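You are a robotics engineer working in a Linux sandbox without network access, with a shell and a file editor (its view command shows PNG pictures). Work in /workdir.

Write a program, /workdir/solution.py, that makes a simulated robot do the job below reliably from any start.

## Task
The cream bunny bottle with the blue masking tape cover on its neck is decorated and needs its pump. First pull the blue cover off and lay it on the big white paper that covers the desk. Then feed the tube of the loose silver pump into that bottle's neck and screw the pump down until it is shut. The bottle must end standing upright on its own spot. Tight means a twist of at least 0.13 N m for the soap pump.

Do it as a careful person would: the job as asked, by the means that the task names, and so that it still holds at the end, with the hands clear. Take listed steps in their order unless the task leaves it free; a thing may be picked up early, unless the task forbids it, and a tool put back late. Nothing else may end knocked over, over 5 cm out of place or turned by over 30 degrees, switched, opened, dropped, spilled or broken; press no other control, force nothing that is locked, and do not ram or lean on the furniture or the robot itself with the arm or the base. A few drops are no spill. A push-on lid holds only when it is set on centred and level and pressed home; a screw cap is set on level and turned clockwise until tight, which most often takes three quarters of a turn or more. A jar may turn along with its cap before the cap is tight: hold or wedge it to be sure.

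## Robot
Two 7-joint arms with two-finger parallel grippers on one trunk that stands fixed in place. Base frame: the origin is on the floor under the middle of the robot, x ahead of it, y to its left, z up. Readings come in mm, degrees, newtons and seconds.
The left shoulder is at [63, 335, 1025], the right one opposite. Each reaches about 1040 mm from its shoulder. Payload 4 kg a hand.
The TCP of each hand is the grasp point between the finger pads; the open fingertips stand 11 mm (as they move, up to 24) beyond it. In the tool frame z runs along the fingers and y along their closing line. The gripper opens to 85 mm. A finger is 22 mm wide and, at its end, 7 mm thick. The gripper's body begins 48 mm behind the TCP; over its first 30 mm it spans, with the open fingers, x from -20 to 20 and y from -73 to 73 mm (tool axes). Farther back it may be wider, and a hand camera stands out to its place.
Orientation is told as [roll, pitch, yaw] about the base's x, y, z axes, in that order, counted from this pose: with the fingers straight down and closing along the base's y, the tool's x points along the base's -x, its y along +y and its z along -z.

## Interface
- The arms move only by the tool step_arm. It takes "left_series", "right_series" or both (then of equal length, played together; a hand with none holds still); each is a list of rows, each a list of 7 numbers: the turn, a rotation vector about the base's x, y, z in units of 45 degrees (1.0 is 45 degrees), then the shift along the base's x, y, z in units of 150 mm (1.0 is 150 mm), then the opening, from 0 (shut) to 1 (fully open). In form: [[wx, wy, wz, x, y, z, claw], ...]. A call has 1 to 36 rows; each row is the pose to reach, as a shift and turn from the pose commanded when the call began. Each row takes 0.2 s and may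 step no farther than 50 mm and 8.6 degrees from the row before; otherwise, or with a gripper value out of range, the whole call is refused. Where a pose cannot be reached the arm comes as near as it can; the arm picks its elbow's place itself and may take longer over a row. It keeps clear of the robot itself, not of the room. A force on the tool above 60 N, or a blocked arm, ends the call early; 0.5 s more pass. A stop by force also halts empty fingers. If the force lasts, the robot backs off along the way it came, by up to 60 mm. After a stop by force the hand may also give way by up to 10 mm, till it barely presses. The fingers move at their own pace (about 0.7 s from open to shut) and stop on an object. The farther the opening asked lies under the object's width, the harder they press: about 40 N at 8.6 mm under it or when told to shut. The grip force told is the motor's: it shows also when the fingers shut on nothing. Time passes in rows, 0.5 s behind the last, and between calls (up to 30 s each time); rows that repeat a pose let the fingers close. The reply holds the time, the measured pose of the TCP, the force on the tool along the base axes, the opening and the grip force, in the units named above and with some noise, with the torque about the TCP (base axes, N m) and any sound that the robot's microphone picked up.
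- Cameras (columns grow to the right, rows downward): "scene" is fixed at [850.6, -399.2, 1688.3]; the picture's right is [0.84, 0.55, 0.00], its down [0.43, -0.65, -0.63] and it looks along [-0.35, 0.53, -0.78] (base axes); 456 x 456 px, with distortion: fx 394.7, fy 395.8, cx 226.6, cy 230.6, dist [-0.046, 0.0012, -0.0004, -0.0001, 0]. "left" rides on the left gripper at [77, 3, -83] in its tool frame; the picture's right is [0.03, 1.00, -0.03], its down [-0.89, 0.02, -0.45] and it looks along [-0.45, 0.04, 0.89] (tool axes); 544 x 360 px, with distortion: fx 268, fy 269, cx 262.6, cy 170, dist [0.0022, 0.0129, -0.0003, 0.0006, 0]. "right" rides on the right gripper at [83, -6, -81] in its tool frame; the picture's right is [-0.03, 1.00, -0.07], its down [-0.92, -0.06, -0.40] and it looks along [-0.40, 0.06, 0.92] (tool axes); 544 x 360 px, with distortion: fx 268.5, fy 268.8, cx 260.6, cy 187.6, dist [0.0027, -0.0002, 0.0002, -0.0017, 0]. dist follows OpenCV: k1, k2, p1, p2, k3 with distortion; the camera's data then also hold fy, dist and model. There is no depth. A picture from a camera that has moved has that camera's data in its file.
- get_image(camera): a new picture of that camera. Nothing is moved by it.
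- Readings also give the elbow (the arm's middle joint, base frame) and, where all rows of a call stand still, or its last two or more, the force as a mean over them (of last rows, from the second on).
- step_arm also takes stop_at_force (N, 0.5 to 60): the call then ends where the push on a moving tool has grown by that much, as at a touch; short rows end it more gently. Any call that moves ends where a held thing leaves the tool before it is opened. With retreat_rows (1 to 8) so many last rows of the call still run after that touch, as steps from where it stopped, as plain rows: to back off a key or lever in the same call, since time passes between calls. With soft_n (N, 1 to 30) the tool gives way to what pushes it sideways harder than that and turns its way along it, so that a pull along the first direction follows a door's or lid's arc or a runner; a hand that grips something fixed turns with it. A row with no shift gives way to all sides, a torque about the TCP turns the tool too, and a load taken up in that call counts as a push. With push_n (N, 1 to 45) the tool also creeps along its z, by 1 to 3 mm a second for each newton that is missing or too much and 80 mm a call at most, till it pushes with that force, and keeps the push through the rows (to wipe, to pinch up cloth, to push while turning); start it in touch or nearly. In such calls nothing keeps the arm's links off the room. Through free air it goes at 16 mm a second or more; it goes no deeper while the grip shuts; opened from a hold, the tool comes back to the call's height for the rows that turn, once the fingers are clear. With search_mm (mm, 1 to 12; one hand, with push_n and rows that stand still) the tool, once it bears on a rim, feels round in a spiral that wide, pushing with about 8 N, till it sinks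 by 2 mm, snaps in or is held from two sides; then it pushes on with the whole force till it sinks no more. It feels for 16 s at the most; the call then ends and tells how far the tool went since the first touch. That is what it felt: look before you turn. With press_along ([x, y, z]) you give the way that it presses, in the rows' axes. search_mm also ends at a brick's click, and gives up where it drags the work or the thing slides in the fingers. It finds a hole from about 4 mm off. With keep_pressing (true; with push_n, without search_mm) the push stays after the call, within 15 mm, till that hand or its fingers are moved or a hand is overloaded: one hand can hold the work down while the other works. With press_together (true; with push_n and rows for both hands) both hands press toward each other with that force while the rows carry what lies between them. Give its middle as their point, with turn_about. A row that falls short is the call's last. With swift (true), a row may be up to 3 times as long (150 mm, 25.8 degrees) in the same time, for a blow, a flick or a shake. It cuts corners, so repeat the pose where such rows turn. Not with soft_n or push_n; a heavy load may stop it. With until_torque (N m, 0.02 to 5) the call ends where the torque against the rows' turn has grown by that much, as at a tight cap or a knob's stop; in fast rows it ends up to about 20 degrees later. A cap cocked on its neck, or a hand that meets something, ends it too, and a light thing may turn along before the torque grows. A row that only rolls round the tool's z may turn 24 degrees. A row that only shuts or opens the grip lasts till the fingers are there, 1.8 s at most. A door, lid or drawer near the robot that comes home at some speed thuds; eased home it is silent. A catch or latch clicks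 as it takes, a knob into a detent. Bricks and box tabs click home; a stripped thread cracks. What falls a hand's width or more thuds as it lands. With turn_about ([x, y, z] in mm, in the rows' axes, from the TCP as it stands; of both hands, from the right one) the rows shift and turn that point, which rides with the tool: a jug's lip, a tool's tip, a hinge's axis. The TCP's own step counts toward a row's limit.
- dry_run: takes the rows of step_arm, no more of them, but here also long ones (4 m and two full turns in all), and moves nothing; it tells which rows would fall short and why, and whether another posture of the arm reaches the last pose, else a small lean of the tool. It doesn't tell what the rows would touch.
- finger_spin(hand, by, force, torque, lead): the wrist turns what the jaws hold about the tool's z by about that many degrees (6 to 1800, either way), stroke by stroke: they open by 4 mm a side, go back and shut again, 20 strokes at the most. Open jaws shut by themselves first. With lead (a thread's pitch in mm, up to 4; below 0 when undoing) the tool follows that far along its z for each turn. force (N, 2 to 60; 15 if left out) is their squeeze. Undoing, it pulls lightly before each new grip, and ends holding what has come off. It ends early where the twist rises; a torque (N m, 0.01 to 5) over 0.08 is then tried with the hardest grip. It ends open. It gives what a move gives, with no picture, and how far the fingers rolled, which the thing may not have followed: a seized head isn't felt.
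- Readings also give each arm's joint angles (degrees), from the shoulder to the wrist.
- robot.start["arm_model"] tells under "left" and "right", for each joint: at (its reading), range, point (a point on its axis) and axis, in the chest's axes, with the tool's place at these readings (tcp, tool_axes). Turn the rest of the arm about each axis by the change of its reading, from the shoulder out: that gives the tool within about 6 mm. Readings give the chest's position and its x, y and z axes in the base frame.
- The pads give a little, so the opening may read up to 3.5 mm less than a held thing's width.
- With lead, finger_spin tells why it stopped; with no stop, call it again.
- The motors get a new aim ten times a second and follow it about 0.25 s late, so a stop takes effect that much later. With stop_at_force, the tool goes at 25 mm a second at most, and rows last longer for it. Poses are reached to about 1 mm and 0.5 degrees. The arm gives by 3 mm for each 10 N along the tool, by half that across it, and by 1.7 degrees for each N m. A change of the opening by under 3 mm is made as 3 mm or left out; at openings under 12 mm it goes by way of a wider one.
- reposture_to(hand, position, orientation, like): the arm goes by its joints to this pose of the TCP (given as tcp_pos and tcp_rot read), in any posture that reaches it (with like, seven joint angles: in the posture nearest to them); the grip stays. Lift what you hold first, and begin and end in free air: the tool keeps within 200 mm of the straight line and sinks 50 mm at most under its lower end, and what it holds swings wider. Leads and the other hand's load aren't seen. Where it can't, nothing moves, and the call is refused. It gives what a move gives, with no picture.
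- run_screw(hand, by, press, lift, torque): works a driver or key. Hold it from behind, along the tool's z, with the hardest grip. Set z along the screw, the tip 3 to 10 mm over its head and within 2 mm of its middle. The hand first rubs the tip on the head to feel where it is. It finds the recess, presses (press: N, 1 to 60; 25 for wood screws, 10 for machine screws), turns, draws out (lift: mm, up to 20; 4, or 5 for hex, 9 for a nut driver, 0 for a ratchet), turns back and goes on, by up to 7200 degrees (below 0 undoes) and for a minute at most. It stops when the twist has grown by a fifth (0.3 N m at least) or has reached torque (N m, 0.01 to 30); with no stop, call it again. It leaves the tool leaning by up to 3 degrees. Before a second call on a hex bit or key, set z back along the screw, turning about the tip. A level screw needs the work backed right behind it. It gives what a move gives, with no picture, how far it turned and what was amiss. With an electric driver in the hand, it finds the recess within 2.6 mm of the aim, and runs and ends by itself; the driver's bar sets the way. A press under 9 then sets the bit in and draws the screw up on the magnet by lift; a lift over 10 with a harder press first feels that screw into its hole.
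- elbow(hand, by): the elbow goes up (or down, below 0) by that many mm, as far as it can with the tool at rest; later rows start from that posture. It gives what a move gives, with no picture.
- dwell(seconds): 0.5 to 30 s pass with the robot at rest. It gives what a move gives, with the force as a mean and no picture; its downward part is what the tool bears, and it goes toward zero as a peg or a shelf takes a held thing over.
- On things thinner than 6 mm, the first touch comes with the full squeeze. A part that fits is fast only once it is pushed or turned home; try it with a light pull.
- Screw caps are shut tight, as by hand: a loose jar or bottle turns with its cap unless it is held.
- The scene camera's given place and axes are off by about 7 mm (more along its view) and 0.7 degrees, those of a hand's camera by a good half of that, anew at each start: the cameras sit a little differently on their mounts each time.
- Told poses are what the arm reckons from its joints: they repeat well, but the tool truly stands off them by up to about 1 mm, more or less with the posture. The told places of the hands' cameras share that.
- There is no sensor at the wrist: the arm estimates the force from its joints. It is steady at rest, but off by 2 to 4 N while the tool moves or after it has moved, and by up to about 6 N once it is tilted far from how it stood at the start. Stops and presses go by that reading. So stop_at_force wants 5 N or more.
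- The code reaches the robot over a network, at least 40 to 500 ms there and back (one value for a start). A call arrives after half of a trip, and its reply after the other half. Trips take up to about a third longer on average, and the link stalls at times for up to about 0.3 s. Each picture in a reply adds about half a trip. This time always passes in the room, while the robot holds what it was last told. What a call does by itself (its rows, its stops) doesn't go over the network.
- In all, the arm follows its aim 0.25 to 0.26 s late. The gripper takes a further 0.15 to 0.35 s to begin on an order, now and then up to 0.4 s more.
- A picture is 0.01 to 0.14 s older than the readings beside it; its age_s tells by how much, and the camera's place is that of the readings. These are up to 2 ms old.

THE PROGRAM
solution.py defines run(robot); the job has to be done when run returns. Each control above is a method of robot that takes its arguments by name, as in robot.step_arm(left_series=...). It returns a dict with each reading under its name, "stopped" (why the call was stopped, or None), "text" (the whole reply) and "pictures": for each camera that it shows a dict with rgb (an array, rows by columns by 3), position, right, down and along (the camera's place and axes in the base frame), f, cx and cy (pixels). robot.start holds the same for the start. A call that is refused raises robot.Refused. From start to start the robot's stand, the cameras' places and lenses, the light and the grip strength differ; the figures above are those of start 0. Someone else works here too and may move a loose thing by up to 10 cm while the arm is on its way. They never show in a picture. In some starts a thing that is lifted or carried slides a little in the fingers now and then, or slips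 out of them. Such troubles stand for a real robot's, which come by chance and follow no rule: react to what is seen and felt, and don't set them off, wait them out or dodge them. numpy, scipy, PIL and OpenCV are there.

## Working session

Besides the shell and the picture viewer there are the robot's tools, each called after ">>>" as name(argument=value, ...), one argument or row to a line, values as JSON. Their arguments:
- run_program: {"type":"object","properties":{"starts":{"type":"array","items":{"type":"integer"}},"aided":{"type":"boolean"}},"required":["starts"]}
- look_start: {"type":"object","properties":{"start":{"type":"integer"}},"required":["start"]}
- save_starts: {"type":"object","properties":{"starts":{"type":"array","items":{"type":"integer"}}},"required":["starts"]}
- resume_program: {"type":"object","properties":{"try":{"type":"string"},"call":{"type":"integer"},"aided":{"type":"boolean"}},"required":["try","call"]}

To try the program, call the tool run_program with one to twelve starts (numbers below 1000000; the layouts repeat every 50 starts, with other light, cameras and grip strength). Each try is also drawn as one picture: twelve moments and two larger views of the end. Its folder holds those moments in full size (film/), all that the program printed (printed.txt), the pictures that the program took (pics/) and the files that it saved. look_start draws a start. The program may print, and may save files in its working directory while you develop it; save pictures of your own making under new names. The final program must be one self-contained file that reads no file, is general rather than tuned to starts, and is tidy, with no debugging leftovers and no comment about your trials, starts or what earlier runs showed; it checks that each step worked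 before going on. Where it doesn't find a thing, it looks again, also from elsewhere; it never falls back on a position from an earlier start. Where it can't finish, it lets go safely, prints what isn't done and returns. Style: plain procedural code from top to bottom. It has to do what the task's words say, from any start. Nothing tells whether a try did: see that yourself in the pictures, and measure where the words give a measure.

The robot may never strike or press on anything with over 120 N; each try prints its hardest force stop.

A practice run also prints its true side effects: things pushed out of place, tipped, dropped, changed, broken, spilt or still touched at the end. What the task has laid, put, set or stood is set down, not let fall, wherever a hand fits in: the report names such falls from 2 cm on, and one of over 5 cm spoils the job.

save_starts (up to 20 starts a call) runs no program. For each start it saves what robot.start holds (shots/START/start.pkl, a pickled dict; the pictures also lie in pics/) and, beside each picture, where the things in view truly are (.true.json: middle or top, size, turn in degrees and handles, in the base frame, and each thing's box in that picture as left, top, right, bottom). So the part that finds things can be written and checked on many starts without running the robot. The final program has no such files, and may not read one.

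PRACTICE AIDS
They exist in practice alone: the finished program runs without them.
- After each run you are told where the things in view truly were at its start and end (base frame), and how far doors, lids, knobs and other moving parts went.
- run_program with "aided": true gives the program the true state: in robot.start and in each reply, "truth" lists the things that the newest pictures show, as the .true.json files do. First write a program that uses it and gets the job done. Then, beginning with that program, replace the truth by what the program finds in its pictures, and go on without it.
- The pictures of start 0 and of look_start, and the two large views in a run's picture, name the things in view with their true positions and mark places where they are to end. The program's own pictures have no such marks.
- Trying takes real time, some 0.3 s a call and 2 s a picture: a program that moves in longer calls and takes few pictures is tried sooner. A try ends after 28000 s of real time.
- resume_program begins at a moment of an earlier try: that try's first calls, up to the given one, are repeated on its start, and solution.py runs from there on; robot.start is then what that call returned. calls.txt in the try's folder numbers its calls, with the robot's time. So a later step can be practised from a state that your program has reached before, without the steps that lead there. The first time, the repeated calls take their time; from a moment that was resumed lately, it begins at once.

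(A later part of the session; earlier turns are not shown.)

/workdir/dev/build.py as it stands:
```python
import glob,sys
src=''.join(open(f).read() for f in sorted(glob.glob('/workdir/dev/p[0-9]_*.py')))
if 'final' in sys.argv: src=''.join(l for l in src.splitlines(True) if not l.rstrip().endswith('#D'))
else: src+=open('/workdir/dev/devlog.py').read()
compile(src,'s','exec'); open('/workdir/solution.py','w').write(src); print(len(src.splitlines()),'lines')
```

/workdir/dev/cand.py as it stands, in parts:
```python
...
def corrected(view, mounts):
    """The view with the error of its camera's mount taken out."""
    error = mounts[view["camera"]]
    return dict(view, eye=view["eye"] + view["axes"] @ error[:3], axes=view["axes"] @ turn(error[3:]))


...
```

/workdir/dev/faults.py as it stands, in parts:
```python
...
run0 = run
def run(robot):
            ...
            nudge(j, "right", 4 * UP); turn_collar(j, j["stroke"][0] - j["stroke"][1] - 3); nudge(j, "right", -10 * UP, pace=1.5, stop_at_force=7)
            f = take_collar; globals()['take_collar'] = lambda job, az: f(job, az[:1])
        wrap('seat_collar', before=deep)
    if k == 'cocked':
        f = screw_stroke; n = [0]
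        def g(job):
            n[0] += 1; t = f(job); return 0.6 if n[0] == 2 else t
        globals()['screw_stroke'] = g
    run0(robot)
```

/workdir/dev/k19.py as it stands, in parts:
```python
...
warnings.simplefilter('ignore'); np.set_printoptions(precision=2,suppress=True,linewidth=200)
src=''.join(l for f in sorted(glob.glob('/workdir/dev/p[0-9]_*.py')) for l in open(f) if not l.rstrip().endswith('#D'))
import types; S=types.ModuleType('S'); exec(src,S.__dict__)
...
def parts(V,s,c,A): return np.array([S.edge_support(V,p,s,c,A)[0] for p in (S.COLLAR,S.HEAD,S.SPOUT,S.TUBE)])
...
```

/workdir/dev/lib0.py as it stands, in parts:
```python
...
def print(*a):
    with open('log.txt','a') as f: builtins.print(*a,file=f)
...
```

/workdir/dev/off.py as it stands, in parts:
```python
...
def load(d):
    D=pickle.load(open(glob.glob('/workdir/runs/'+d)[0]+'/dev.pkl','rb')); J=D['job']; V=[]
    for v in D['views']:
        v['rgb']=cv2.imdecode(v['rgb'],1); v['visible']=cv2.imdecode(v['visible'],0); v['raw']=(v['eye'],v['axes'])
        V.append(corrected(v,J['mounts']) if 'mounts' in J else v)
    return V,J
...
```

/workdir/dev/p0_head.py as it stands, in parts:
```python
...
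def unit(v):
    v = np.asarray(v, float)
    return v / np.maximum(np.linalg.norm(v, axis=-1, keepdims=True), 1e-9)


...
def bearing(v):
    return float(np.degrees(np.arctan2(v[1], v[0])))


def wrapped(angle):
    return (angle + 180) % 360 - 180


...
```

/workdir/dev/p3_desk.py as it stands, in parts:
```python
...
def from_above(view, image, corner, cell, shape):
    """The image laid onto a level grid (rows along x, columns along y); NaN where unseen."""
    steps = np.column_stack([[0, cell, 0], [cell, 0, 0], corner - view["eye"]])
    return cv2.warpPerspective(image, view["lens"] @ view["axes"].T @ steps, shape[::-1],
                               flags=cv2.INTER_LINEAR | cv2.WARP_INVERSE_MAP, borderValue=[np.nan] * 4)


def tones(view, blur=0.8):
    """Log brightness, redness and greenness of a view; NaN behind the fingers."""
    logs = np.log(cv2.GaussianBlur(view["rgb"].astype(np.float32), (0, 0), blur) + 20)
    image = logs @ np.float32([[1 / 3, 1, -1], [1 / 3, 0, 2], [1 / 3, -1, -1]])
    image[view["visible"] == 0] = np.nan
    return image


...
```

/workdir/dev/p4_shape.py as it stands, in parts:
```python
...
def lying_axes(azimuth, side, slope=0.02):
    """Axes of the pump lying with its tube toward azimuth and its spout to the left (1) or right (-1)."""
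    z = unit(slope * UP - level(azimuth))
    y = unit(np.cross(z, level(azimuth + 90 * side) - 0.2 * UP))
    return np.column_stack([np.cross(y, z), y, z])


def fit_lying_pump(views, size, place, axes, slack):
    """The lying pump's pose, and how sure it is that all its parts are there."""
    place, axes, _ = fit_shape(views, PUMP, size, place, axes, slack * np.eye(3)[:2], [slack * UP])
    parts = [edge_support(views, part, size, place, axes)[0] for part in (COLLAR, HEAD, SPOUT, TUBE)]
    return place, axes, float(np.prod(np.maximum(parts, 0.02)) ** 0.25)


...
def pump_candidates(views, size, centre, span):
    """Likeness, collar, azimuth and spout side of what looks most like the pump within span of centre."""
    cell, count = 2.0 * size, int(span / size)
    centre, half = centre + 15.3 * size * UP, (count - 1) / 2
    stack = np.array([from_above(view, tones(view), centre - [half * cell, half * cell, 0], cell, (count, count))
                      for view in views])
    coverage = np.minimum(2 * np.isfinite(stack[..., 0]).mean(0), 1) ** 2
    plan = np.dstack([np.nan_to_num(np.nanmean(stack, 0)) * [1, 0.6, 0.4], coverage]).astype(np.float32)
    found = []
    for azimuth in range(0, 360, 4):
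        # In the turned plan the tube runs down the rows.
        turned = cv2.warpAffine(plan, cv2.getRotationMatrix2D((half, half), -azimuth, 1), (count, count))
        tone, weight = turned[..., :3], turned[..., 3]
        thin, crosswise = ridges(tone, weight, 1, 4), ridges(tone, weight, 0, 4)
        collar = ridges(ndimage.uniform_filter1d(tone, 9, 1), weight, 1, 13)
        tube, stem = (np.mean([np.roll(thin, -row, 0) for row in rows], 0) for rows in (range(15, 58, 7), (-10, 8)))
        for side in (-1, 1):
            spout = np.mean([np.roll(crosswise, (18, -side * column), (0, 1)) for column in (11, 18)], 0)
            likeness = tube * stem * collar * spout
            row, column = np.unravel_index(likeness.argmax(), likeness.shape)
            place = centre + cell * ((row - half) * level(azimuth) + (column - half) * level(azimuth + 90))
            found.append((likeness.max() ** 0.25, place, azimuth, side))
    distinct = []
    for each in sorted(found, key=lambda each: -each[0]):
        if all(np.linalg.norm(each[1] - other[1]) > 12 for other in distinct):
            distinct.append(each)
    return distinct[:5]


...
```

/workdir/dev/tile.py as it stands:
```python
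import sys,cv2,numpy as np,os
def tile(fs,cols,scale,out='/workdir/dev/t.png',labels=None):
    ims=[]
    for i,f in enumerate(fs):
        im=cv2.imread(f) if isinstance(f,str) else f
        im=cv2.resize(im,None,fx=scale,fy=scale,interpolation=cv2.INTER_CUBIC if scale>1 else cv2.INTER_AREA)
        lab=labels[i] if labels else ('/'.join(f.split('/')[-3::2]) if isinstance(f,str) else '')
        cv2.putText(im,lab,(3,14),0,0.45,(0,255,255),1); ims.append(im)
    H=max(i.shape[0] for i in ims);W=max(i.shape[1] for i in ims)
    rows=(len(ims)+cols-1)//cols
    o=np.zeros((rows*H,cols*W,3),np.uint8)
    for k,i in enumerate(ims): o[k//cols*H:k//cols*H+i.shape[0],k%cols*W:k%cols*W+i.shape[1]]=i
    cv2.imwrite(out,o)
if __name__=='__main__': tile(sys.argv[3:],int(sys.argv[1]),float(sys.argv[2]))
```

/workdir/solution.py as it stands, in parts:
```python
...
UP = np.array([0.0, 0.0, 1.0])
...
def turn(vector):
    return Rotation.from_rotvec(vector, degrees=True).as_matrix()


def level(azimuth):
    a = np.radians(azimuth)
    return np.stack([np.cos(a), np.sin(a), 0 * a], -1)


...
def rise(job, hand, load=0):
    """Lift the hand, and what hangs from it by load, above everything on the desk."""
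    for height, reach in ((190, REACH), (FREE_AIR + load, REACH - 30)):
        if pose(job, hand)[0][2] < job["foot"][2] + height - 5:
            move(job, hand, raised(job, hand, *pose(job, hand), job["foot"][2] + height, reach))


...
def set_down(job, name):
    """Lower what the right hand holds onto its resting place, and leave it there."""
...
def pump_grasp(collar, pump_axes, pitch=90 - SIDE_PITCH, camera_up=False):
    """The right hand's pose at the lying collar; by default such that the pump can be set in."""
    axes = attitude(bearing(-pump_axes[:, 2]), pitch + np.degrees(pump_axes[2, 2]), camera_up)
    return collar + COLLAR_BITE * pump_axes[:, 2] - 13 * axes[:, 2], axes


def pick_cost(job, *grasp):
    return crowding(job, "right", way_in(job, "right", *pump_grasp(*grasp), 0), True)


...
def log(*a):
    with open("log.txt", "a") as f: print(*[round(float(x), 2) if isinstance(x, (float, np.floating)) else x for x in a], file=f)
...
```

```bash
cd /workdir && for s in 175 116 164 167 102 114; do echo == $s; grep -E "^(pump fits|lost pump|pump seen|TROUBLE|search)" runs/050_start$s/log.txt | sed 's/  */ /g; s/\(\.[0-9][0-9]\)[0-9]*/\1/g' | cut -c1-140; done
```

```text
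== 175
TROUBLE fault pumpmoved
pump fits [0.2 0.16 0.1 0.13 0.09 0.09 0.08 0.07 0.11 0.11]
pump seen [-5.79 3.1 0. ] 0.09 0.06 | err [-46.34 63.22 -1.79] axis err [ 1.68 -11.66 0. ] yaw -93.0 tilt 89 h 15.1 pl -0.0 btilt 0 byaw -93
TROUBLE the pump is not where it lay
lost pump [0.23 0.24 0.11 0.11 0.11 0.11 0.06 0.08 0.09 0.09] | err [-0.22 0.76 -1.79] axis err [ 0.57 5.1 -9.09] yaw -93.0 tilt 89 h 15.1 p
search pump [-131.7 -184.26 15.2 ]
pump seen [ 2.88 -1.24 0. ] 0.42 0.4 | err [ 2.67 -0.47 -1.79] axis err [ 0.54 -0. -9.09] yaw -93.0 tilt 89 h 15.1 pl -0.0 btilt 0 byaw -93.
pump seen [0.07 0.36 0. ] 0.39 0.36 | err [ 2.73 -0.12 -1.79] axis err [ 0.53 0.24 -9.09] yaw -93.0 tilt 89 h 15.1 pl -0.0 btilt 0 byaw -93.
pump seen [1.41 0.09 0. ] 0.28 0.3 | err [ 4.14 -0.03 -1.79] axis err [ 0.52 0.6 -9.09] yaw -93.0 tilt 89 h 15.1 pl -0.0 btilt 0 byaw -93.0
== 116
TROUBLE fault pumpmoved
pump fits [0.23 0.2 0.04 0.05 0.05 0.05 0.09 0.1 0.05 0.04]
pump seen [-0.81 -3.48 0. ] 0.05 0.01 | err [-43.13 55.21 -0.04] axis err [ 3.4 -11.9 0.01] yaw -85.0 tilt 89 h 15.6 pl -0.0 btilt 0 byaw -8
TROUBLE the pump is not where it lay
lost pump [0.26 0.25 0.07 0.07 0.14 0.15 0.1 0.1 0.05 0.05] | err [-3.19 -0.77 -0.04] axis err [-0.28 1.79 0.01] yaw -85.0 tilt 89 h 15.6 pl
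search pump [-108.82 -186.23 14.75]
pump seen [1.79 0.4 0. ] 0.47 0.46 | err [-1.4 -0.37 -0.04] axis err [-0.11 0.66 0.01] yaw -85.0 tilt 89 h 15.6 pl -0.0 btilt 0 byaw -86.0
pump seen [0.08 0.26 0. ] 0.47 0.45 | err [-1.32 -0.11 -0.04] axis err [-0.13 0.78 0.01] yaw -85.0 tilt 89 h 15.6 pl -0.0 btilt 0 byaw -86.0
pump seen [0.51 0.81 0. ] 0.42 0.41 | err [-0.8 0.7 -0.04] axis err [ 0.14 -0.8 0.01] yaw -85.0 tilt 89 h 15.6 pl -0.0 btilt 0 byaw -86.0
== 164
TROUBLE fault pumpmoved
pump fits [0.18 0.15 0.08 0.09 0.06 0.05 0.05 0.06 0.04 0.04]
TROUBLE the cover did not come off in the fingers
pump seen [2.29 0.21 0. ] 0.04 -0.01 | err [-38.38 58.3 -0.89] axis err [ 4.38 -15.64 -0. ] yaw -87.0 tilt 89 h 14.6 pl -0.0 btilt 0 byaw -8
TROUBLE the pump is not where it lay
lost pump [0.27 0.2 0.1 0.1 0.05 0.05 0.05 0.05 0.09 0.09] | err [-0.76 -1.14 -0.89] axis err [-0.14 1.18 -0. ] yaw -87.0 tilt 89 h 15.6 pl 
search pump [-114.49 -182.84 14.8 ]
pump seen [-0.97 1.11 0. ] 0.44 0.43 | err [-1.73 -0.02 -0.89] axis err [-0.09 0.69 -0. ] yaw -87.0 tilt 89 h 15.6 pl -0.0 btilt 0 byaw -88.
pump seen [0.7 0.1 0. ] 0.44 0.44 | err [-1.03 0.08 -0.89] axis err [-0.09 0.74 -0. ] yaw -87.0 tilt 89 h 15.6 pl -0.0 btilt 0 byaw -88.0
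pump seen [0.79 0.86 0. ] 0.45 0.43 | err [-0.23 0.94 -0.89] axis err [ 0.15 -1.08 -0. ] yaw -87.0 tilt 89 h 15.6 pl -0.0 btilt 0 byaw -88.0
== 167
TROUBLE fault pumpbeside
pump fits [0.26 0.22 0.06 0.05 0.08 0.11 0.06 0.06 0.03 0.03]
pump seen [-0.86 0.11 0. ] 0.48 0.46 | err [-3.42 0.35 -0.29] axis err [-0.16 0.93 -0. ] yaw -85.0 tilt 89 h 14.9 pl -0.0 btilt 0 byaw -85.0
pump seen [-0.15 0.02 0. ] 0.48 0.47 | err [-3.57 0.37 -0.29] axis err [-0.12 0.65 -0. ] yaw -85.0 tilt 89 h 14.9 pl -0.0 btilt 0 byaw -85.0
pump seen [-0.08 -0.1 0. ] 0.45 0.46 | err [-3.65 0.27 -0.29] axis err [-0.07 0.41 -0. ] yaw -85.0 tilt 89 h 14.9 pl -0.0 btilt 0 byaw -85.0
TROUBLE injected drop at [-66.61 -92.83 326.36]
TROUBLE the pump's collar slipped out of the fingers
lost pump [0.15 0.18 0.15 0.17 0.12 0.13 0.1 0.1 0.07 0.07] | err [ 37.83 -397.58 -1.15] axis err [109.11 25.33 -7.94] yaw -88.0 tilt 90 h 1
search pump [ 145.94 -472.58 16.61]
pump seen [ 2.89 -5.88 0. ] 0.11 0.24 | err [ 40.72 -403.46 -1.15] axis err [106.76 30.02 -7.94] yaw -88.0 tilt 90 h 16.6 pl -0.0 btilt 0 by
TROUBLE the pump is not where it lay
lost pump [0.12 0.14 0.14 0.16 0.12 0.13 0.07 0.07 0.09 0.08] | err [ 47.79 -329.45 -1.15] axis err [ 98.6 -36.57 -7.94] yaw -88.0 tilt 90 h
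search pump [ 155.91 -404.44 16.61]
TROUBLE the pump lies out of reach
lost pump [0.12 0.14 0.14 0.16 0.12 0.13 0.07 0.07 0.07 0.07] | err [ 47.63 -329.41 -1.15] axis err [ 98.8 -36.35 -7.94] yaw -88.0 tilt 90 h
search pump [ 155.75 -404.4 16.61]
TROUBLE the pump lies out of reach
lost pump [0.12 0.13 0.15 0.17 0.12 0.13 0.07 0.07 0.1 0.1 ] | err [ 47.44 -330.36 -1.15] axis err [ 98.73 -36.43 -7.94] yaw -88.0 tilt 90 h
search pump [ 155.55 -405.36 16.61]
TROUBLE the pump lies out of reach
lost pump [0.12 0.14 0.15 0.16 0.12 0.13 0.06 0.06 0.1 0.1 ] | err [ 47.95 -329.51 -1.15] axis err [ 98.67 -36.5 -7.94] yaw -88.0 tilt 90 h 
search pump [ 156.07 -404.5 16.61]
== 102
TROUBLE fault pumpturned
pump fits [0.22 0.18 0.07 0.07 0.06 0.06 0.05 0.05 0.07 0.07]
pump seen [1.12 0.34 0. ] 0.49 0.49 | err [-1.39 -0.31 -1.24] axis err [-0.07 0.34 0. ] yaw -84.0 tilt 89 h 15.1 pl -0.0 btilt 0 byaw -85.0
pump seen [0.47 0.15 0. ] 0.48 0.46 | err [-0.92 -0.16 -1.24] axis err [-0.05 0.23 0. ] yaw -84.0 tilt 89 h 15.1 pl -0.0 btilt 0 byaw -85.0
pump seen [0.53 0.2 0. ] 0.43 0.41 | err [-0.39 0.04 -1.24] axis err [-0.01 0.04 0. ] yaw -84.0 tilt 89 h 15.1 pl -0.0 btilt 0 byaw -85.0
TROUBLE injected drop at [-137.63 -210.23 77.81]
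TROUBLE the pump's collar slipped out of the fingers
lost pump [0.39 0.39 0.08 0.08 0.13 0.13 0.09 0.11 0.09 0.09] | err [-1.76 -1.35 -1.2 ] axis err [-2.45 1.39 -7.94] yaw -17.0 tilt 90 h 15.1
search pump [-143.38 -200.9 15.21]
pump seen [1.52 2.66 0. ] 0.5 0.5 | err [-0.24 1.31 -1.2 ] axis err [ 0.57 0.41 -7.94] yaw -17.0 tilt 90 h 15.1 pl -0.0 btilt 0 byaw -85.0
pump seen [-0.13 0.13 0. ] 0.46 0.46 | err [-0.37 1.45 -1.2 ] axis err [ 0.64 0.39 -7.94] yaw -17.0 tilt 90 h 15.1 pl -0.0 btilt 0 byaw -85.
pump seen [0.51 2.43 0. ] 0.43 0.44 | err [ 0.14 3.88 -1.2 ] axis err [ 0.58 0.41 -7.94] yaw -17.0 tilt 90 h 15.1 pl -0.0 btilt 0 byaw -85.0
== 114
TROUBLE fault pumphigh
pump fits [0.21 0.18 0.09 0.1 0.05 0.04 0.04 0.04 0.06 0.08]
pump seen [-0.7 0.58 0. ] 0.5 0.48 | err [-2.01 0.19 0.7 ] axis err [-0. 0.03 0. ] yaw -86.0 tilt 89 h 14.6 pl -0.0 btilt 0 byaw -89.0
pump seen [0.65 0.1 0. ] 0.49 0.48 | err [-1.36 0.28 0.7 ] axis err [-0.01 0.07 0. ] yaw -86.0 tilt 89 h 14.6 pl -0.0 btilt 0 byaw -89.0
pump seen [0.42 0.09 0. ] 0.45 0.44 | err [-0.95 0.37 0.7 ] axis err [ 0.03 -0.21 0. ] yaw -86.0 tilt 89 h 14.6 pl -0.0 btilt 0 byaw -89.0
TROUBLE injected drop at [-121.2 -183.68 237.69]
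TROUBLE the pump's collar slipped out of the fingers
lost pump [0.45 0.34 0.06 0.06 0.05 0.05 0.08 0.06 0.04 0.05] | err [ 0.48 2.69 -0.3 ] axis err [0.34 0. 1.15] yaw -178.0 tilt 90 h 15.6 pl 
search pump [-144.32 -280.09 14.69]
pump seen [-0.27 -0.11 0. ] 0.49 0.55 | err [ 0.21 2.58 -0.3 ] axis err [ 0.21 -0. 1.15] yaw -178.0 tilt 90 h 15.6 pl -0.0 btilt 0 byaw -89.
pump seen [ 0.3 -0.27 0. ] 0.51 0.58 | err [ 0.51 2.32 -0.3 ] axis err [ 0.25 -0. 1.15] yaw -178.0 tilt 90 h 16.7 pl -0.0 btilt 0 byaw -89.0
pump seen [ 0.17 -0.32 0. ] 0.55 0.6 | err [ 0.68 1.99 -0.3 ] axis err [ 0.3 -0. 1.15] yaw -178.0 tilt 90 h 16.7 pl -0.0 btilt 0 byaw -89.0
```

View /workdir/runs/050_start167/film.png

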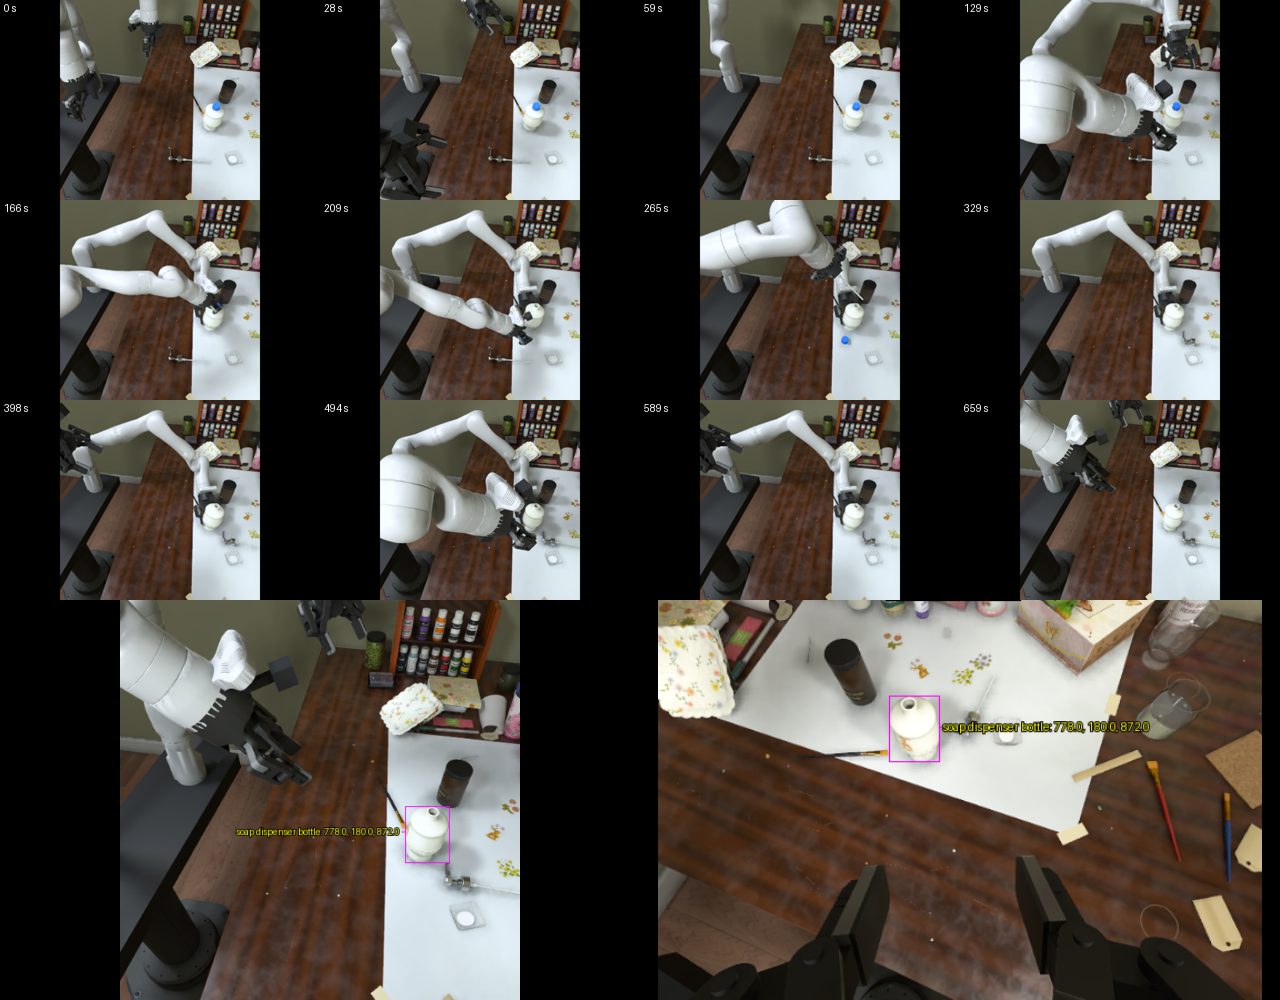

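```bash
cd /workdir && grep -H -m1 "^search pump" runs/*/log.txt | sed 's/  */ /g; s/runs.//; s/.log.txt:search pump//; s/\.[0-9]*//g' | tr '\n' ';'; echo; grep -l "pump is not where\|pump.*slipped" runs/*/printed.txt | sed 's/runs.//; s/.printed.txt//' | tr '\n' ' '; cat dev/c5.py; ls runs/050_start167; ls runs/050_start167/pics/*.png | sed 's/.*\///; s/.png//' | tr '\n' ' '; grep -n "def dev_pump" -A22 dev/*.py | grep -v cand.py | head -40
```

```text
022_start66 [-140 -285 14];022_start68 None;022_start70 [-112 -174 15];022_start71 None;022_start73 None;022_start74 [-158 -149 14];022_start75 None;025_start77 [-193 -195 16];025_start79 [-143 -277 16 ];025_start80 [-177 -208 16 ];025_start81 [-123 -208 16];025_start83 [-115 -179 14];025_start85 [-120 -222 16];025_start87 [-106 -161 16 ];029_start72 [-141 -178 15];050_start102 [-143 -200 15];050_start114 [-144 -280 14];050_start116 [-108 -186 14];050_start164 [-114 -182 14 ];050_start167 [ 145 -472 16];050_start175 [-131 -184 15 ];
022_start66 022_start68 022_start70 022_start71 022_start73 022_start74 022_start75 025_start77 025_start79 025_start80 025_start81 025_start83 025_start85 025_start87 029_start72 047_start103 047_start107 047_start112 048_start102 048_start111 048_start72 048_start82 048_start94 048_start98 049_start175 050_start102 050_start114 050_start116 050_start164 050_start167 050_start175 import sys,pickle,cv2,numpy as np,time,warnings
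from multiprocessing import Pool
warnings.simplefilter('ignore')
sys.path.insert(0,'/workdir'); import solution as S
def go(a):
    r,lo,hi=a.split(':'); D=pickle.load(open('/workdir/runs/%s/dev.pkl'%r.replace('_','_start'),'rb')); j=D['job']
    V=[S.corrected(dict(v,rgb=cv2.imdecode(v['rgb'],1),visible=cv2.imdecode(v['visible'],0)),j['mounts']) for v in D['views'][int(lo):int(hi)]]
    S.DEV['truth']=V[-1]['truth']; t=time.process_time()
    c,A,s=S.find_lying_pump(V,j['size'],j['foot']-[80,80,0],320 if lo=='0' else 380); return '%s %.2f %.2f %s %.0fs'%(a,s,A[2,2],S.dev_pump(c,A)[:60],time.process_time()-t)
if __name__=='__main__':
    for l in Pool(4).map(go,sys.argv[1:]): print(l)
calls.txt
dev.pkl
film
film.png
log.txt
pics
printed.txt
solution.py
000_left 000_right 000_scene 003_left 004_right 013_left 014_right 015_scene 017_left 020_right 022_left 025_right 029_left 034_right 037_left 041_right 043_left 047_right 050_left 052_right 056_right 058_right 061_right 063_right 065_right 068_right 073_right 101_right 114_right 116_right 118_right 125_right 127_right 130_right 153_right 160_right 162_right 167_right 170_right 174_right 176_right 177_scene 182_right 188_right 191_right 195_right 198_right 202_right 204_right 205_scene 210_right 212_right 216_right 220_right 223_right 225_right 226_scene 230_right 234_right 238_right 241_right 245_right 247_right 248_scene 252_right 256_right 260_right 263_right 266_right 269_right 270_scene dev/devlog.py:26:def dev_pump(c, A):
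dev/devlog.py-27-    T = DEV["truth"]
dev/devlog.py-28-    if "soap pump plunger" not in T or "soap pump" not in T: return ""
dev/devlog.py-29-    a = -unit(T["soap pump plunger"]["axis"]); t = np.array(T["soap pump"]["centre"]) + 52.2 * dev_size() * a
dev/devlog.py-30-    b = T["soap dispenser bottle"]
dev/devlog.py-31-    return "| err %s axis err %s yaw %s tilt %s h %.1f pl %s btilt %s byaw %s" % (c - t, np.degrees(A[:, 2] - a), T["soap pump"]["yaw"], T["soap pump"]["tilt"], (t[2] - b["foot_top_z"][0]) / dev_size(), T["soap pump plunger"]["now"], b["tilt"], b["yaw"])
dev/devlog.py-32-def dev_mouth(m):
dev/devlog.py-33-    b = DEV["truth"].get("soap dispenser bottle")
dev/devlog.py-34-    return "" if not b else "| err %s tilt %s" % (m - [*b["centre"][:2], b["centre"][2] + b["size"][2] / 2], b["tilt"])
dev/devlog.py-35-def dev_survey(job, views):
dev/devlog.py-36-    log("survey", job["foot"], job["size"], job["pump"][0] - job["foot"], dev_mouth(job["foot"] + 145 * job["size"] * UP), dev_pump(*job["pump"]), time.time() - DEV["t0"])
dev/devlog.py-37-def dev_twist(job):
dev/devlog.py-38-    out = []
dev/devlog.py-39-    for _ in range(3):
dev/devlog.py-40-        job["now"] = job["robot"].dwell(seconds=0.5); out.append([twist(job, h) for h in HANDS])
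dev/devlog.py-41-    log("    twist L,R", np.array(out).T.ravel(), job["now"]["left_force"], job["now"]["right_force"])
dev/devlog.py-42-def dev_crash():
dev/devlog.py-43-    print(traceback.format_exc()[-600:])
dev/devlog.py-44-def dev_end(job):
dev/devlog.py-45-    log("end", job["now"]["t"], time.time() - DEV["t0"])
dev/devlog.py-46-    pickle.dump({"views": DEV["views"], "job": {k: v for k, v in job.items() if k not in ("robot", "space", "now")}}, open("dev.pkl", "wb"))
dev/devlog.py-47-def load_job(robot, d):
dev/devlog.py-48-    job = pickle.load(open('/workdir/runs/%s/dev.pkl' % d, 'rb'))['job']
```

```bash
cd /workdir && cat > dev/k25.py <<'EOF'
# test set of search views with true pump pose
import sys,time; sys.path.insert(0,'/workdir/dev')
from k19 import *
cv2.setNumThreads(1)
RS='022_start66 022_start68 022_start70 022_start71 022_start73 022_start74 022_start75 025_start77 025_start79 025_start80 025_start81 025_start83 025_start85 025_start87 029_start72 050_start102 050_start114 050_start116 050_start164 050_start167 050_start175'.split()
def case(r):
    D=pickle.load(open('/workdir/runs/%s/dev.pkl'%r,'rb')); j=D['job']; W=D['views']
    ks=[i for i,v in enumerate(W) if v['camera']=='scene' and i>20]
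    k=ks[0]; n=12 if W[k-2]['camera']=='left' else 6
    V=[S.corrected(dict(v,rgb=cv2.imdecode(v['rgb'],1),visible=cv2.imdecode(v['visible'],0)),j['mounts']) for v in W[k-n:k+1]]
    T={}
    for v in W[k-n:k+4]: T.update(v['truth'])
    if 'soap pump' in T and 'soap pump plunger' in T:
        a=-S.unit(np.array(T['soap pump plunger']['axis'])); t=np.array(T['soap pump']['centre'])+52.2*j['size']*a
    else: t=a=None
    return j,V,t,a
def show(r):
    j,V,t,a=case(r); c=j['foot'] if t is None else t
    corner=np.r_[c[:2]-150,j['foot'][2]+15.3*j['size']]
    im=np.nanmean([S.from_above(v,S.tones(v),corner,2,(150,150)) for v in V],0)
    im=np.nan_to_num(im)@np.linalg.inv(np.float32([[1/3,1,-1],[1/3,0,2],[1/3,-1,-1]])); im=np.clip(np.exp(im)-20,0,255).astype(np.uint8)[...,::-1].copy()
    cv2.putText(im,r[1:4]+r[9:],(2,10),0,.35,(0,0,255))
    if t is not None:
        f=max((S.fit_lying_pump(V,j['size'],np.r_[t[:2],corner[2]],S.lying_axes(S.bearing(-a),s,a[2]),2) for s in (-1,1)),key=lambda f:f[2])
        print(r,len(V),t-j['foot'],a,round(f[2],2),parts(V,j['size'],*f[:2]))
    return im
if __name__=='__main__':
    import multiprocessing as mp
    from tile import tile
    with mp.Pool(2) as p: I=p.map(show,RS,1)
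    tile(I,7,1.2)
EOF
export OMP_NUM_THREADS=1 OPENBLAS_NUM_THREADS=1; time python3 dev/k25.py
```

```text
022_start66 7 [-141.27 -288.08   16.04] [ 0.03  1.   -0.  ] 0.35 [0.13 0.17 0.82 0.89]
022_start70 7 [-111.31 -176.35   16.89] [-0.99 -0.11 -0.  ] 0.25 [0.19 0.08 0.62 0.39]
022_start73 7 [-115.71 -180.07   14.32] [-1.    0.06 -0.  ] 0.17 [0.11 0.06 0.52 0.26]
022_start75 7 [-129.41 -183.46   14.31] [-1.   -0.04  0.02] 0.17 [0.11 0.03 0.54 0.48]
025_start79 7 [-142.86 -278.43   16.55] [-0.99  0.1  -0.  ] 0.28 [0.15 0.1  0.8  0.53]
025_start81 7 [-122.14 -208.43   16.13] [-0.99 -0.16 -0.  ] 0.28 [0.2  0.11 0.65 0.43]
025_start87 7 [-108.21 -158.73   17.3 ] [ 0.07 -1.   -0.  ] 0.36 [0.15 0.15 0.83 0.9 ]
050_start102 7 [-141.63 -199.59   16.41] [-0.29 -0.96 -0.  ] 0.26 [0.08 0.08 0.79 0.83]
050_start116 7 [-105.92 -185.51   14.79] [-0.99 -0.17  0.02] 0.21 [0.11 0.1  0.53 0.33]
050_start167 7 [107.97 -75.    17.76] [-1.   -0.04 -0.  ] 0.24 [0.43 0.13 0.65 0.1 ]
022_start68 7 [ 124.74 -146.77   18.08] [-1.    0.06 -0.  ] 0.16 [0.29 0.14 0.25 0.07]
022_start71 7 [138.82 -70.52  15.99] [-0.9   0.42 -0.14] 0.18 [0.18 0.04 0.41 0.34]
022_start74 7 [-158.7  -147.81   15.13] [-0.58 -0.81 -0.  ] 0.34 [0.2  0.13 0.61 0.87]
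025_start77 7 [-190.67 -192.88   16.39] [-0.5  -0.87 -0.  ] 0.36 [0.21 0.14 0.72 0.81]
025_start80 7 [-179.5  -207.42   16.89] [-0.45 -0.89 -0.  ] 0.4 [0.24 0.14 0.83 0.88]
025_start83 7 [-114.62 -181.58   14.32] [-1.  -0.1 -0. ] 0.24 [0.15 0.08 0.62 0.47]
025_start85 7 [-119.32 -221.71   18.68] [-0.99 -0.16  0.02] 0.34 [0.22 0.14 0.73 0.57]
029_start72 7 [-149.14 -168.11   16.3 ] [-1.   -0.    0.02] 0.18 [0.11 0.04 0.54 0.45]
050_start114 7 [-144.8  -282.69   14.99] [-0.04  1.   -0.  ] 0.31 [0.07 0.18 0.78 0.88]
050_start164 7 [-114.17 -181.76   15.7 ] [-0.99 -0.13  0.02] 0.21 [0.12 0.09 0.69 0.3 ]
050_start175 7 [-131.5  -185.02   16.99] [-1.   -0.04  0.02] 0.17 [0.12 0.03 0.54 0.38]
real	0m31.812s
user	0m57.908s
sys	0m1.839s
```

View /workdir/dev/t.png

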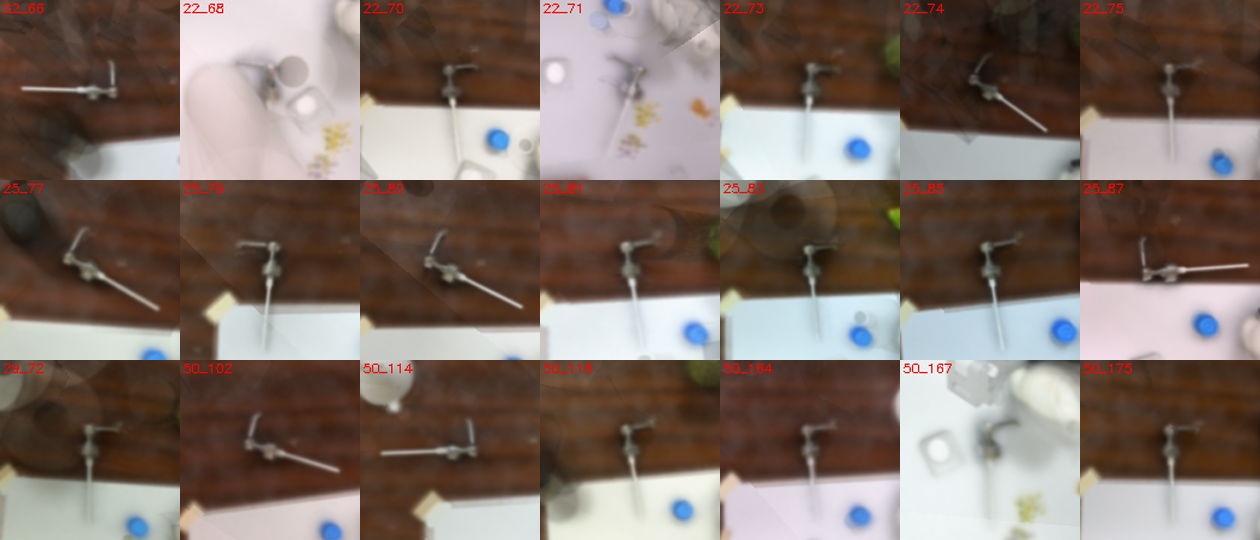

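```bash
cd /workdir && cat > dev/k26.py <<'EOF'
import sys,time; sys.path.insert(0,'/workdir/dev')
from k25 import *
import k19
def variant(*reps):
    s=k19.src.replace('return distinct[:5]','return distinct')
    for a,b in zip(reps[::2],reps[1::2]):
        assert a in s,a
        s=s.replace(a,b)
    M=types.ModuleType('M'); exec(s,M.__dict__); return M
VAR=eval(sys.argv[1]) if __name__=='__main__' else []
MS=[variant(*v) for v in VAR]
def ev(r):
    j,V,t,a=case(r); o=[]
    for M in MS:
        C=M.pump_candidates(V,j['size'],j['foot']-[80,80,0],int(os.environ.get('SP',400)))
        g=[i for i,c in enumerate(C) if np.linalg.norm((c[1]-t)[:2])<12 and abs(S.wrapped(c[2]-S.bearing(-a)))<12]
        b=[c[0] for c in C if np.linalg.norm((c[1]-t)[:2])>12]
        o.append('%2s %.2f/%.2f'%((g[0],C[g[0]][0],b[0]) if g else ('-',0,b[0])))
    return r[1:4]+r[9:]+'\t'+' | '.join(o)
if __name__=='__main__':
    import multiprocessing as mp
    rs=[r for r in RS if r[1:4]+r[9:] in sys.argv[2:]] or RS
    with mp.Pool(2) as p: print('\n'.join(p.map(ev,rs,1)))
EOF
export OMP_NUM_THREADS=1 OPENBLAS_NUM_THREADS=1; time python3 dev/k26.py "[(),('contrast + 0.1)','contrast + 0.04)'),('np.nanmean(stack, 0)) * [1','middle(stack)) * [1'),('np.nanmean(stack, 0)) * [1','middle(stack)) * [1','contrast + 0.1)','contrast + 0.04)'),('tube * stem * collar * spout','tube**.5 * stem * collar**1.5 * spout')]" 22_68 22_71 50_167 50_175 22_73 22_75 29_72 50_116
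```

```text
22_68	 - 0.00/0.57 |  - 0.00/0.74 |  - 0.00/0.58 |  - 0.00/0.74 | 43 0.43/0.62
22_71	39 0.37/0.55 | 38 0.54/0.72 |  - 0.00/0.60 |  - 0.00/0.77 |  - 0.00/0.60
22_73	 0 0.63/0.52 |  0 0.78/0.69 |  0 0.62/0.59 |  1 0.76/0.76 |  0 0.72/0.55
22_75	 0 0.68/0.58 |  0 0.81/0.76 |  0 0.71/0.65 |  0 0.84/0.81 |  0 0.75/0.60
29_72	 0 0.68/0.61 |  0 0.81/0.78 |  0 0.70/0.66 |  2 0.81/0.82 |  0 0.77/0.65
50_116	 0 0.67/0.52 |  0 0.80/0.69 |  0 0.68/0.56 |  0 0.82/0.73 |  0 0.74/0.58
50_167	 - 0.00/0.52 | 29 0.54/0.67 |  - 0.00/0.55 |  - 0.00/0.72 |  - 0.00/0.56
50_175	 0 0.69/0.57 |  0 0.81/0.74 |  0 0.66/0.60 |  0 0.78/0.77 |  0 0.76/0.58
real	1m14.462s
user	2m17.806s
sys	0m0.309s
```

```bash
cd /workdir; cat runs/{026,031,034,037,038,039,049}_*/printed.txt | grep "Trying\|Stopped" | cut -c1-80 | sort | uniq -c
```

```text
      1 Stopped, as the pump is not to be seen on the neck. Not done: screwing the pump 
      1 Stopped, as the pump is not where it lay. Not done: feeding the pump into the ne
      6 Trying again, as the cover did not come off in the fingers
      1 Trying again, as the cover is not on the neck
      1 Trying again, as the cover slipped out of the fingers
      1 Trying again, as the pump has swung round in the fingers
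      1 Trying again, as the pump is not to be seen on the neck
      5 Trying again, as the pump is not where it lay
      1 Trying again, as the spout stays in the hand's way
```

```bash
cd /workdir && python3 - <<'EOF'
import sys,cv2; sys.path.insert(0,'dev')
from tile import tile
tile([cv2.imread('runs/050_start167/pics/%s_right.png'%n) for n in ('125','160','162','167','170','174','176','127','130')],3,0.75)
EOF
grep -n "def set_down" -A22 dev/p*.py | cut -d- -f3- ; grep -n "def travel" -A28 dev/p*.py| cut -d- -f3-; grep -n "def let_go" -A22 dev/p*.py| cut -d- -f3-;  grep -n "def rise" -A14 dev/p*.py| cut -d- -f3-
```

```text
dev/p7_cover.py:169:def set_down(job, name):
    """Lower what the right hand holds onto its resting place, and leave it there."""
    place, axes = job["rest"]
    for height in (60, 16):
        arrive(job, "right", place + height * UP, axes, pace=20)
        require(holding(job, "right"), f"the {name} slipped out of the fingers")
    move(job, "right", place - 12 * UP, axes, pace=1.5, stop_at_force=7)
    require(holding(job, "right"), f"the {name} slipped out of the fingers")
    release(job, "right")
    job["rest"] = None
    nudge(job, "right", 50 * UP, pace=15)


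def move_cover(job):
    """Take the cover, from the neck or from where it fell, and lay it on the paper."""
    pitch = pull_cover(job) if job["covered"] else pick_cover_up(job)
    if pitch is None:
        require(on_paper(job, job["cover"]), "the cover has fallen out of reach")
        print("The cover has fallen onto the paper, out of reach, and is left there.")
        return
    _, spot, azimuth = choose_spot(job, pitch)
    log("spot", _, spot - job["foot"], azimuth)  #D
    here = pose(job, "right")[0]
dev/p5_arms.py:184:def travel(job, hand, place, axes, load=0):
    rise(job, hand, load)
    swing_over(job, hand, place, axes, job["foot"][2] + FREE_AIR + load)
    arrive(job, hand, place, axes)


def let_go(job, hand):
    """Open the hand, draw it back along its fingers and lift it."""
    release(job, hand)
    if pose(job, hand)[0][2] < job["foot"][2] + 220:
        nudge(job, hand, -55 * pose(job, hand)[1][:, 2], pace=12)
    rise(job, hand)


dev/p5_arms.py:190:def let_go(job, hand):
    """Open the hand, draw it back along its fingers and lift it."""
    release(job, hand)
    if pose(job, hand)[0][2] < job["foot"][2] + 220:
        nudge(job, hand, -55 * pose(job, hand)[1][:, 2], pace=12)
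    rise(job, hand)


dev/p5_arms.py:177:def rise(job, hand, load=0):
    """Lift the hand, and what hangs from it by load, above everything on the desk."""
    for height, reach in ((190, REACH), (FREE_AIR + load, REACH - 30)):
        if pose(job, hand)[0][2] < job["foot"][2] + height - 5:
            move(job, hand, raised(job, hand, *pose(job, hand), job["foot"][2] + height, reach))


def travel(job, hand, place, axes, load=0):
    rise(job, hand, load)
    swing_over(job, hand, place, axes, job["foot"][2] + FREE_AIR + load)
    arrive(job, hand, place, axes)


def let_go(job, hand):
    """Open the hand, draw it back along its fingers and lift it."""
```

View /workdir/dev/t.png

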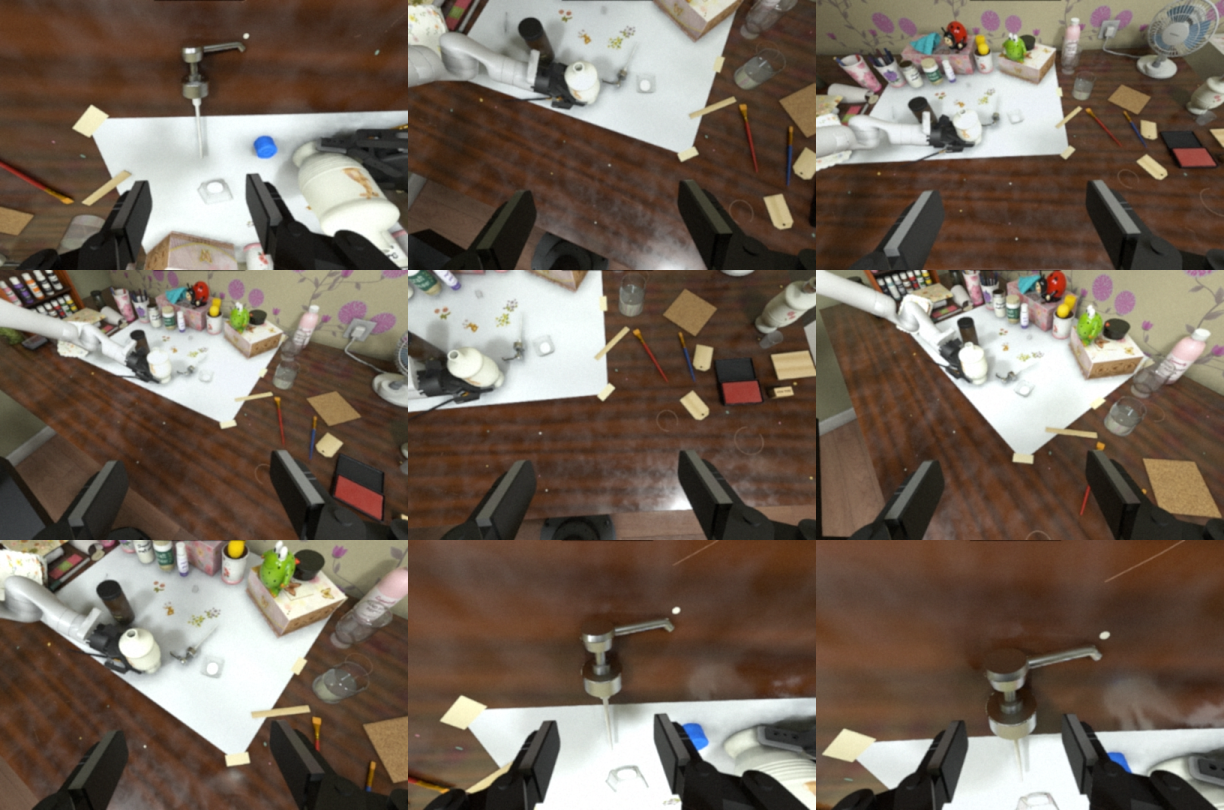

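```bash
cd /workdir && python3 - <<'EOF'
s=open('dev/faults.py').read()
s=s.replace("    run0(robot)\n",'''    if k.startswith('shift'):
        _, az, dist, yaw, stop = k.split('_'); f = pick_pump; n = [0]
        def shifted(j, *style):
            n[0] += 1
            if n[0] == 1:
                home = j["pump"]; f(j)
                goal = j["pump"][0] + float(dist) * level(float(az)), turn(float(yaw) * UP) @ j["pump"][1]
                j["rest"] = pump_grasp(*goal); set_down(j, "pump"); rise(j, "right"); j["pump"] = home
                log("TROUBLE injected shift", pick_cost(j, *goal))
            elif stop == 's': raise ValueError("enough")
            f(j, *style)
        globals()['pick_pump'] = shifted
    run0(robot)
''')
open('dev/faults.py','w').write(s)
EOF
python3 dev/build.py; cat dev/faults.py >> solution.py && echo "FAULTS=['shift_0_95_0_s','shift_-20_100_-15_s','shift_10_80_10_s','shift_-10_60_-10_s','shift_-40_100_0_s','shift_-5_100_20_s','shift_180_100_0_s','shift_-90_100_10_s']" >> solution.py && rm -rf /tmp/fault_*
```

```text
1527 lines
```

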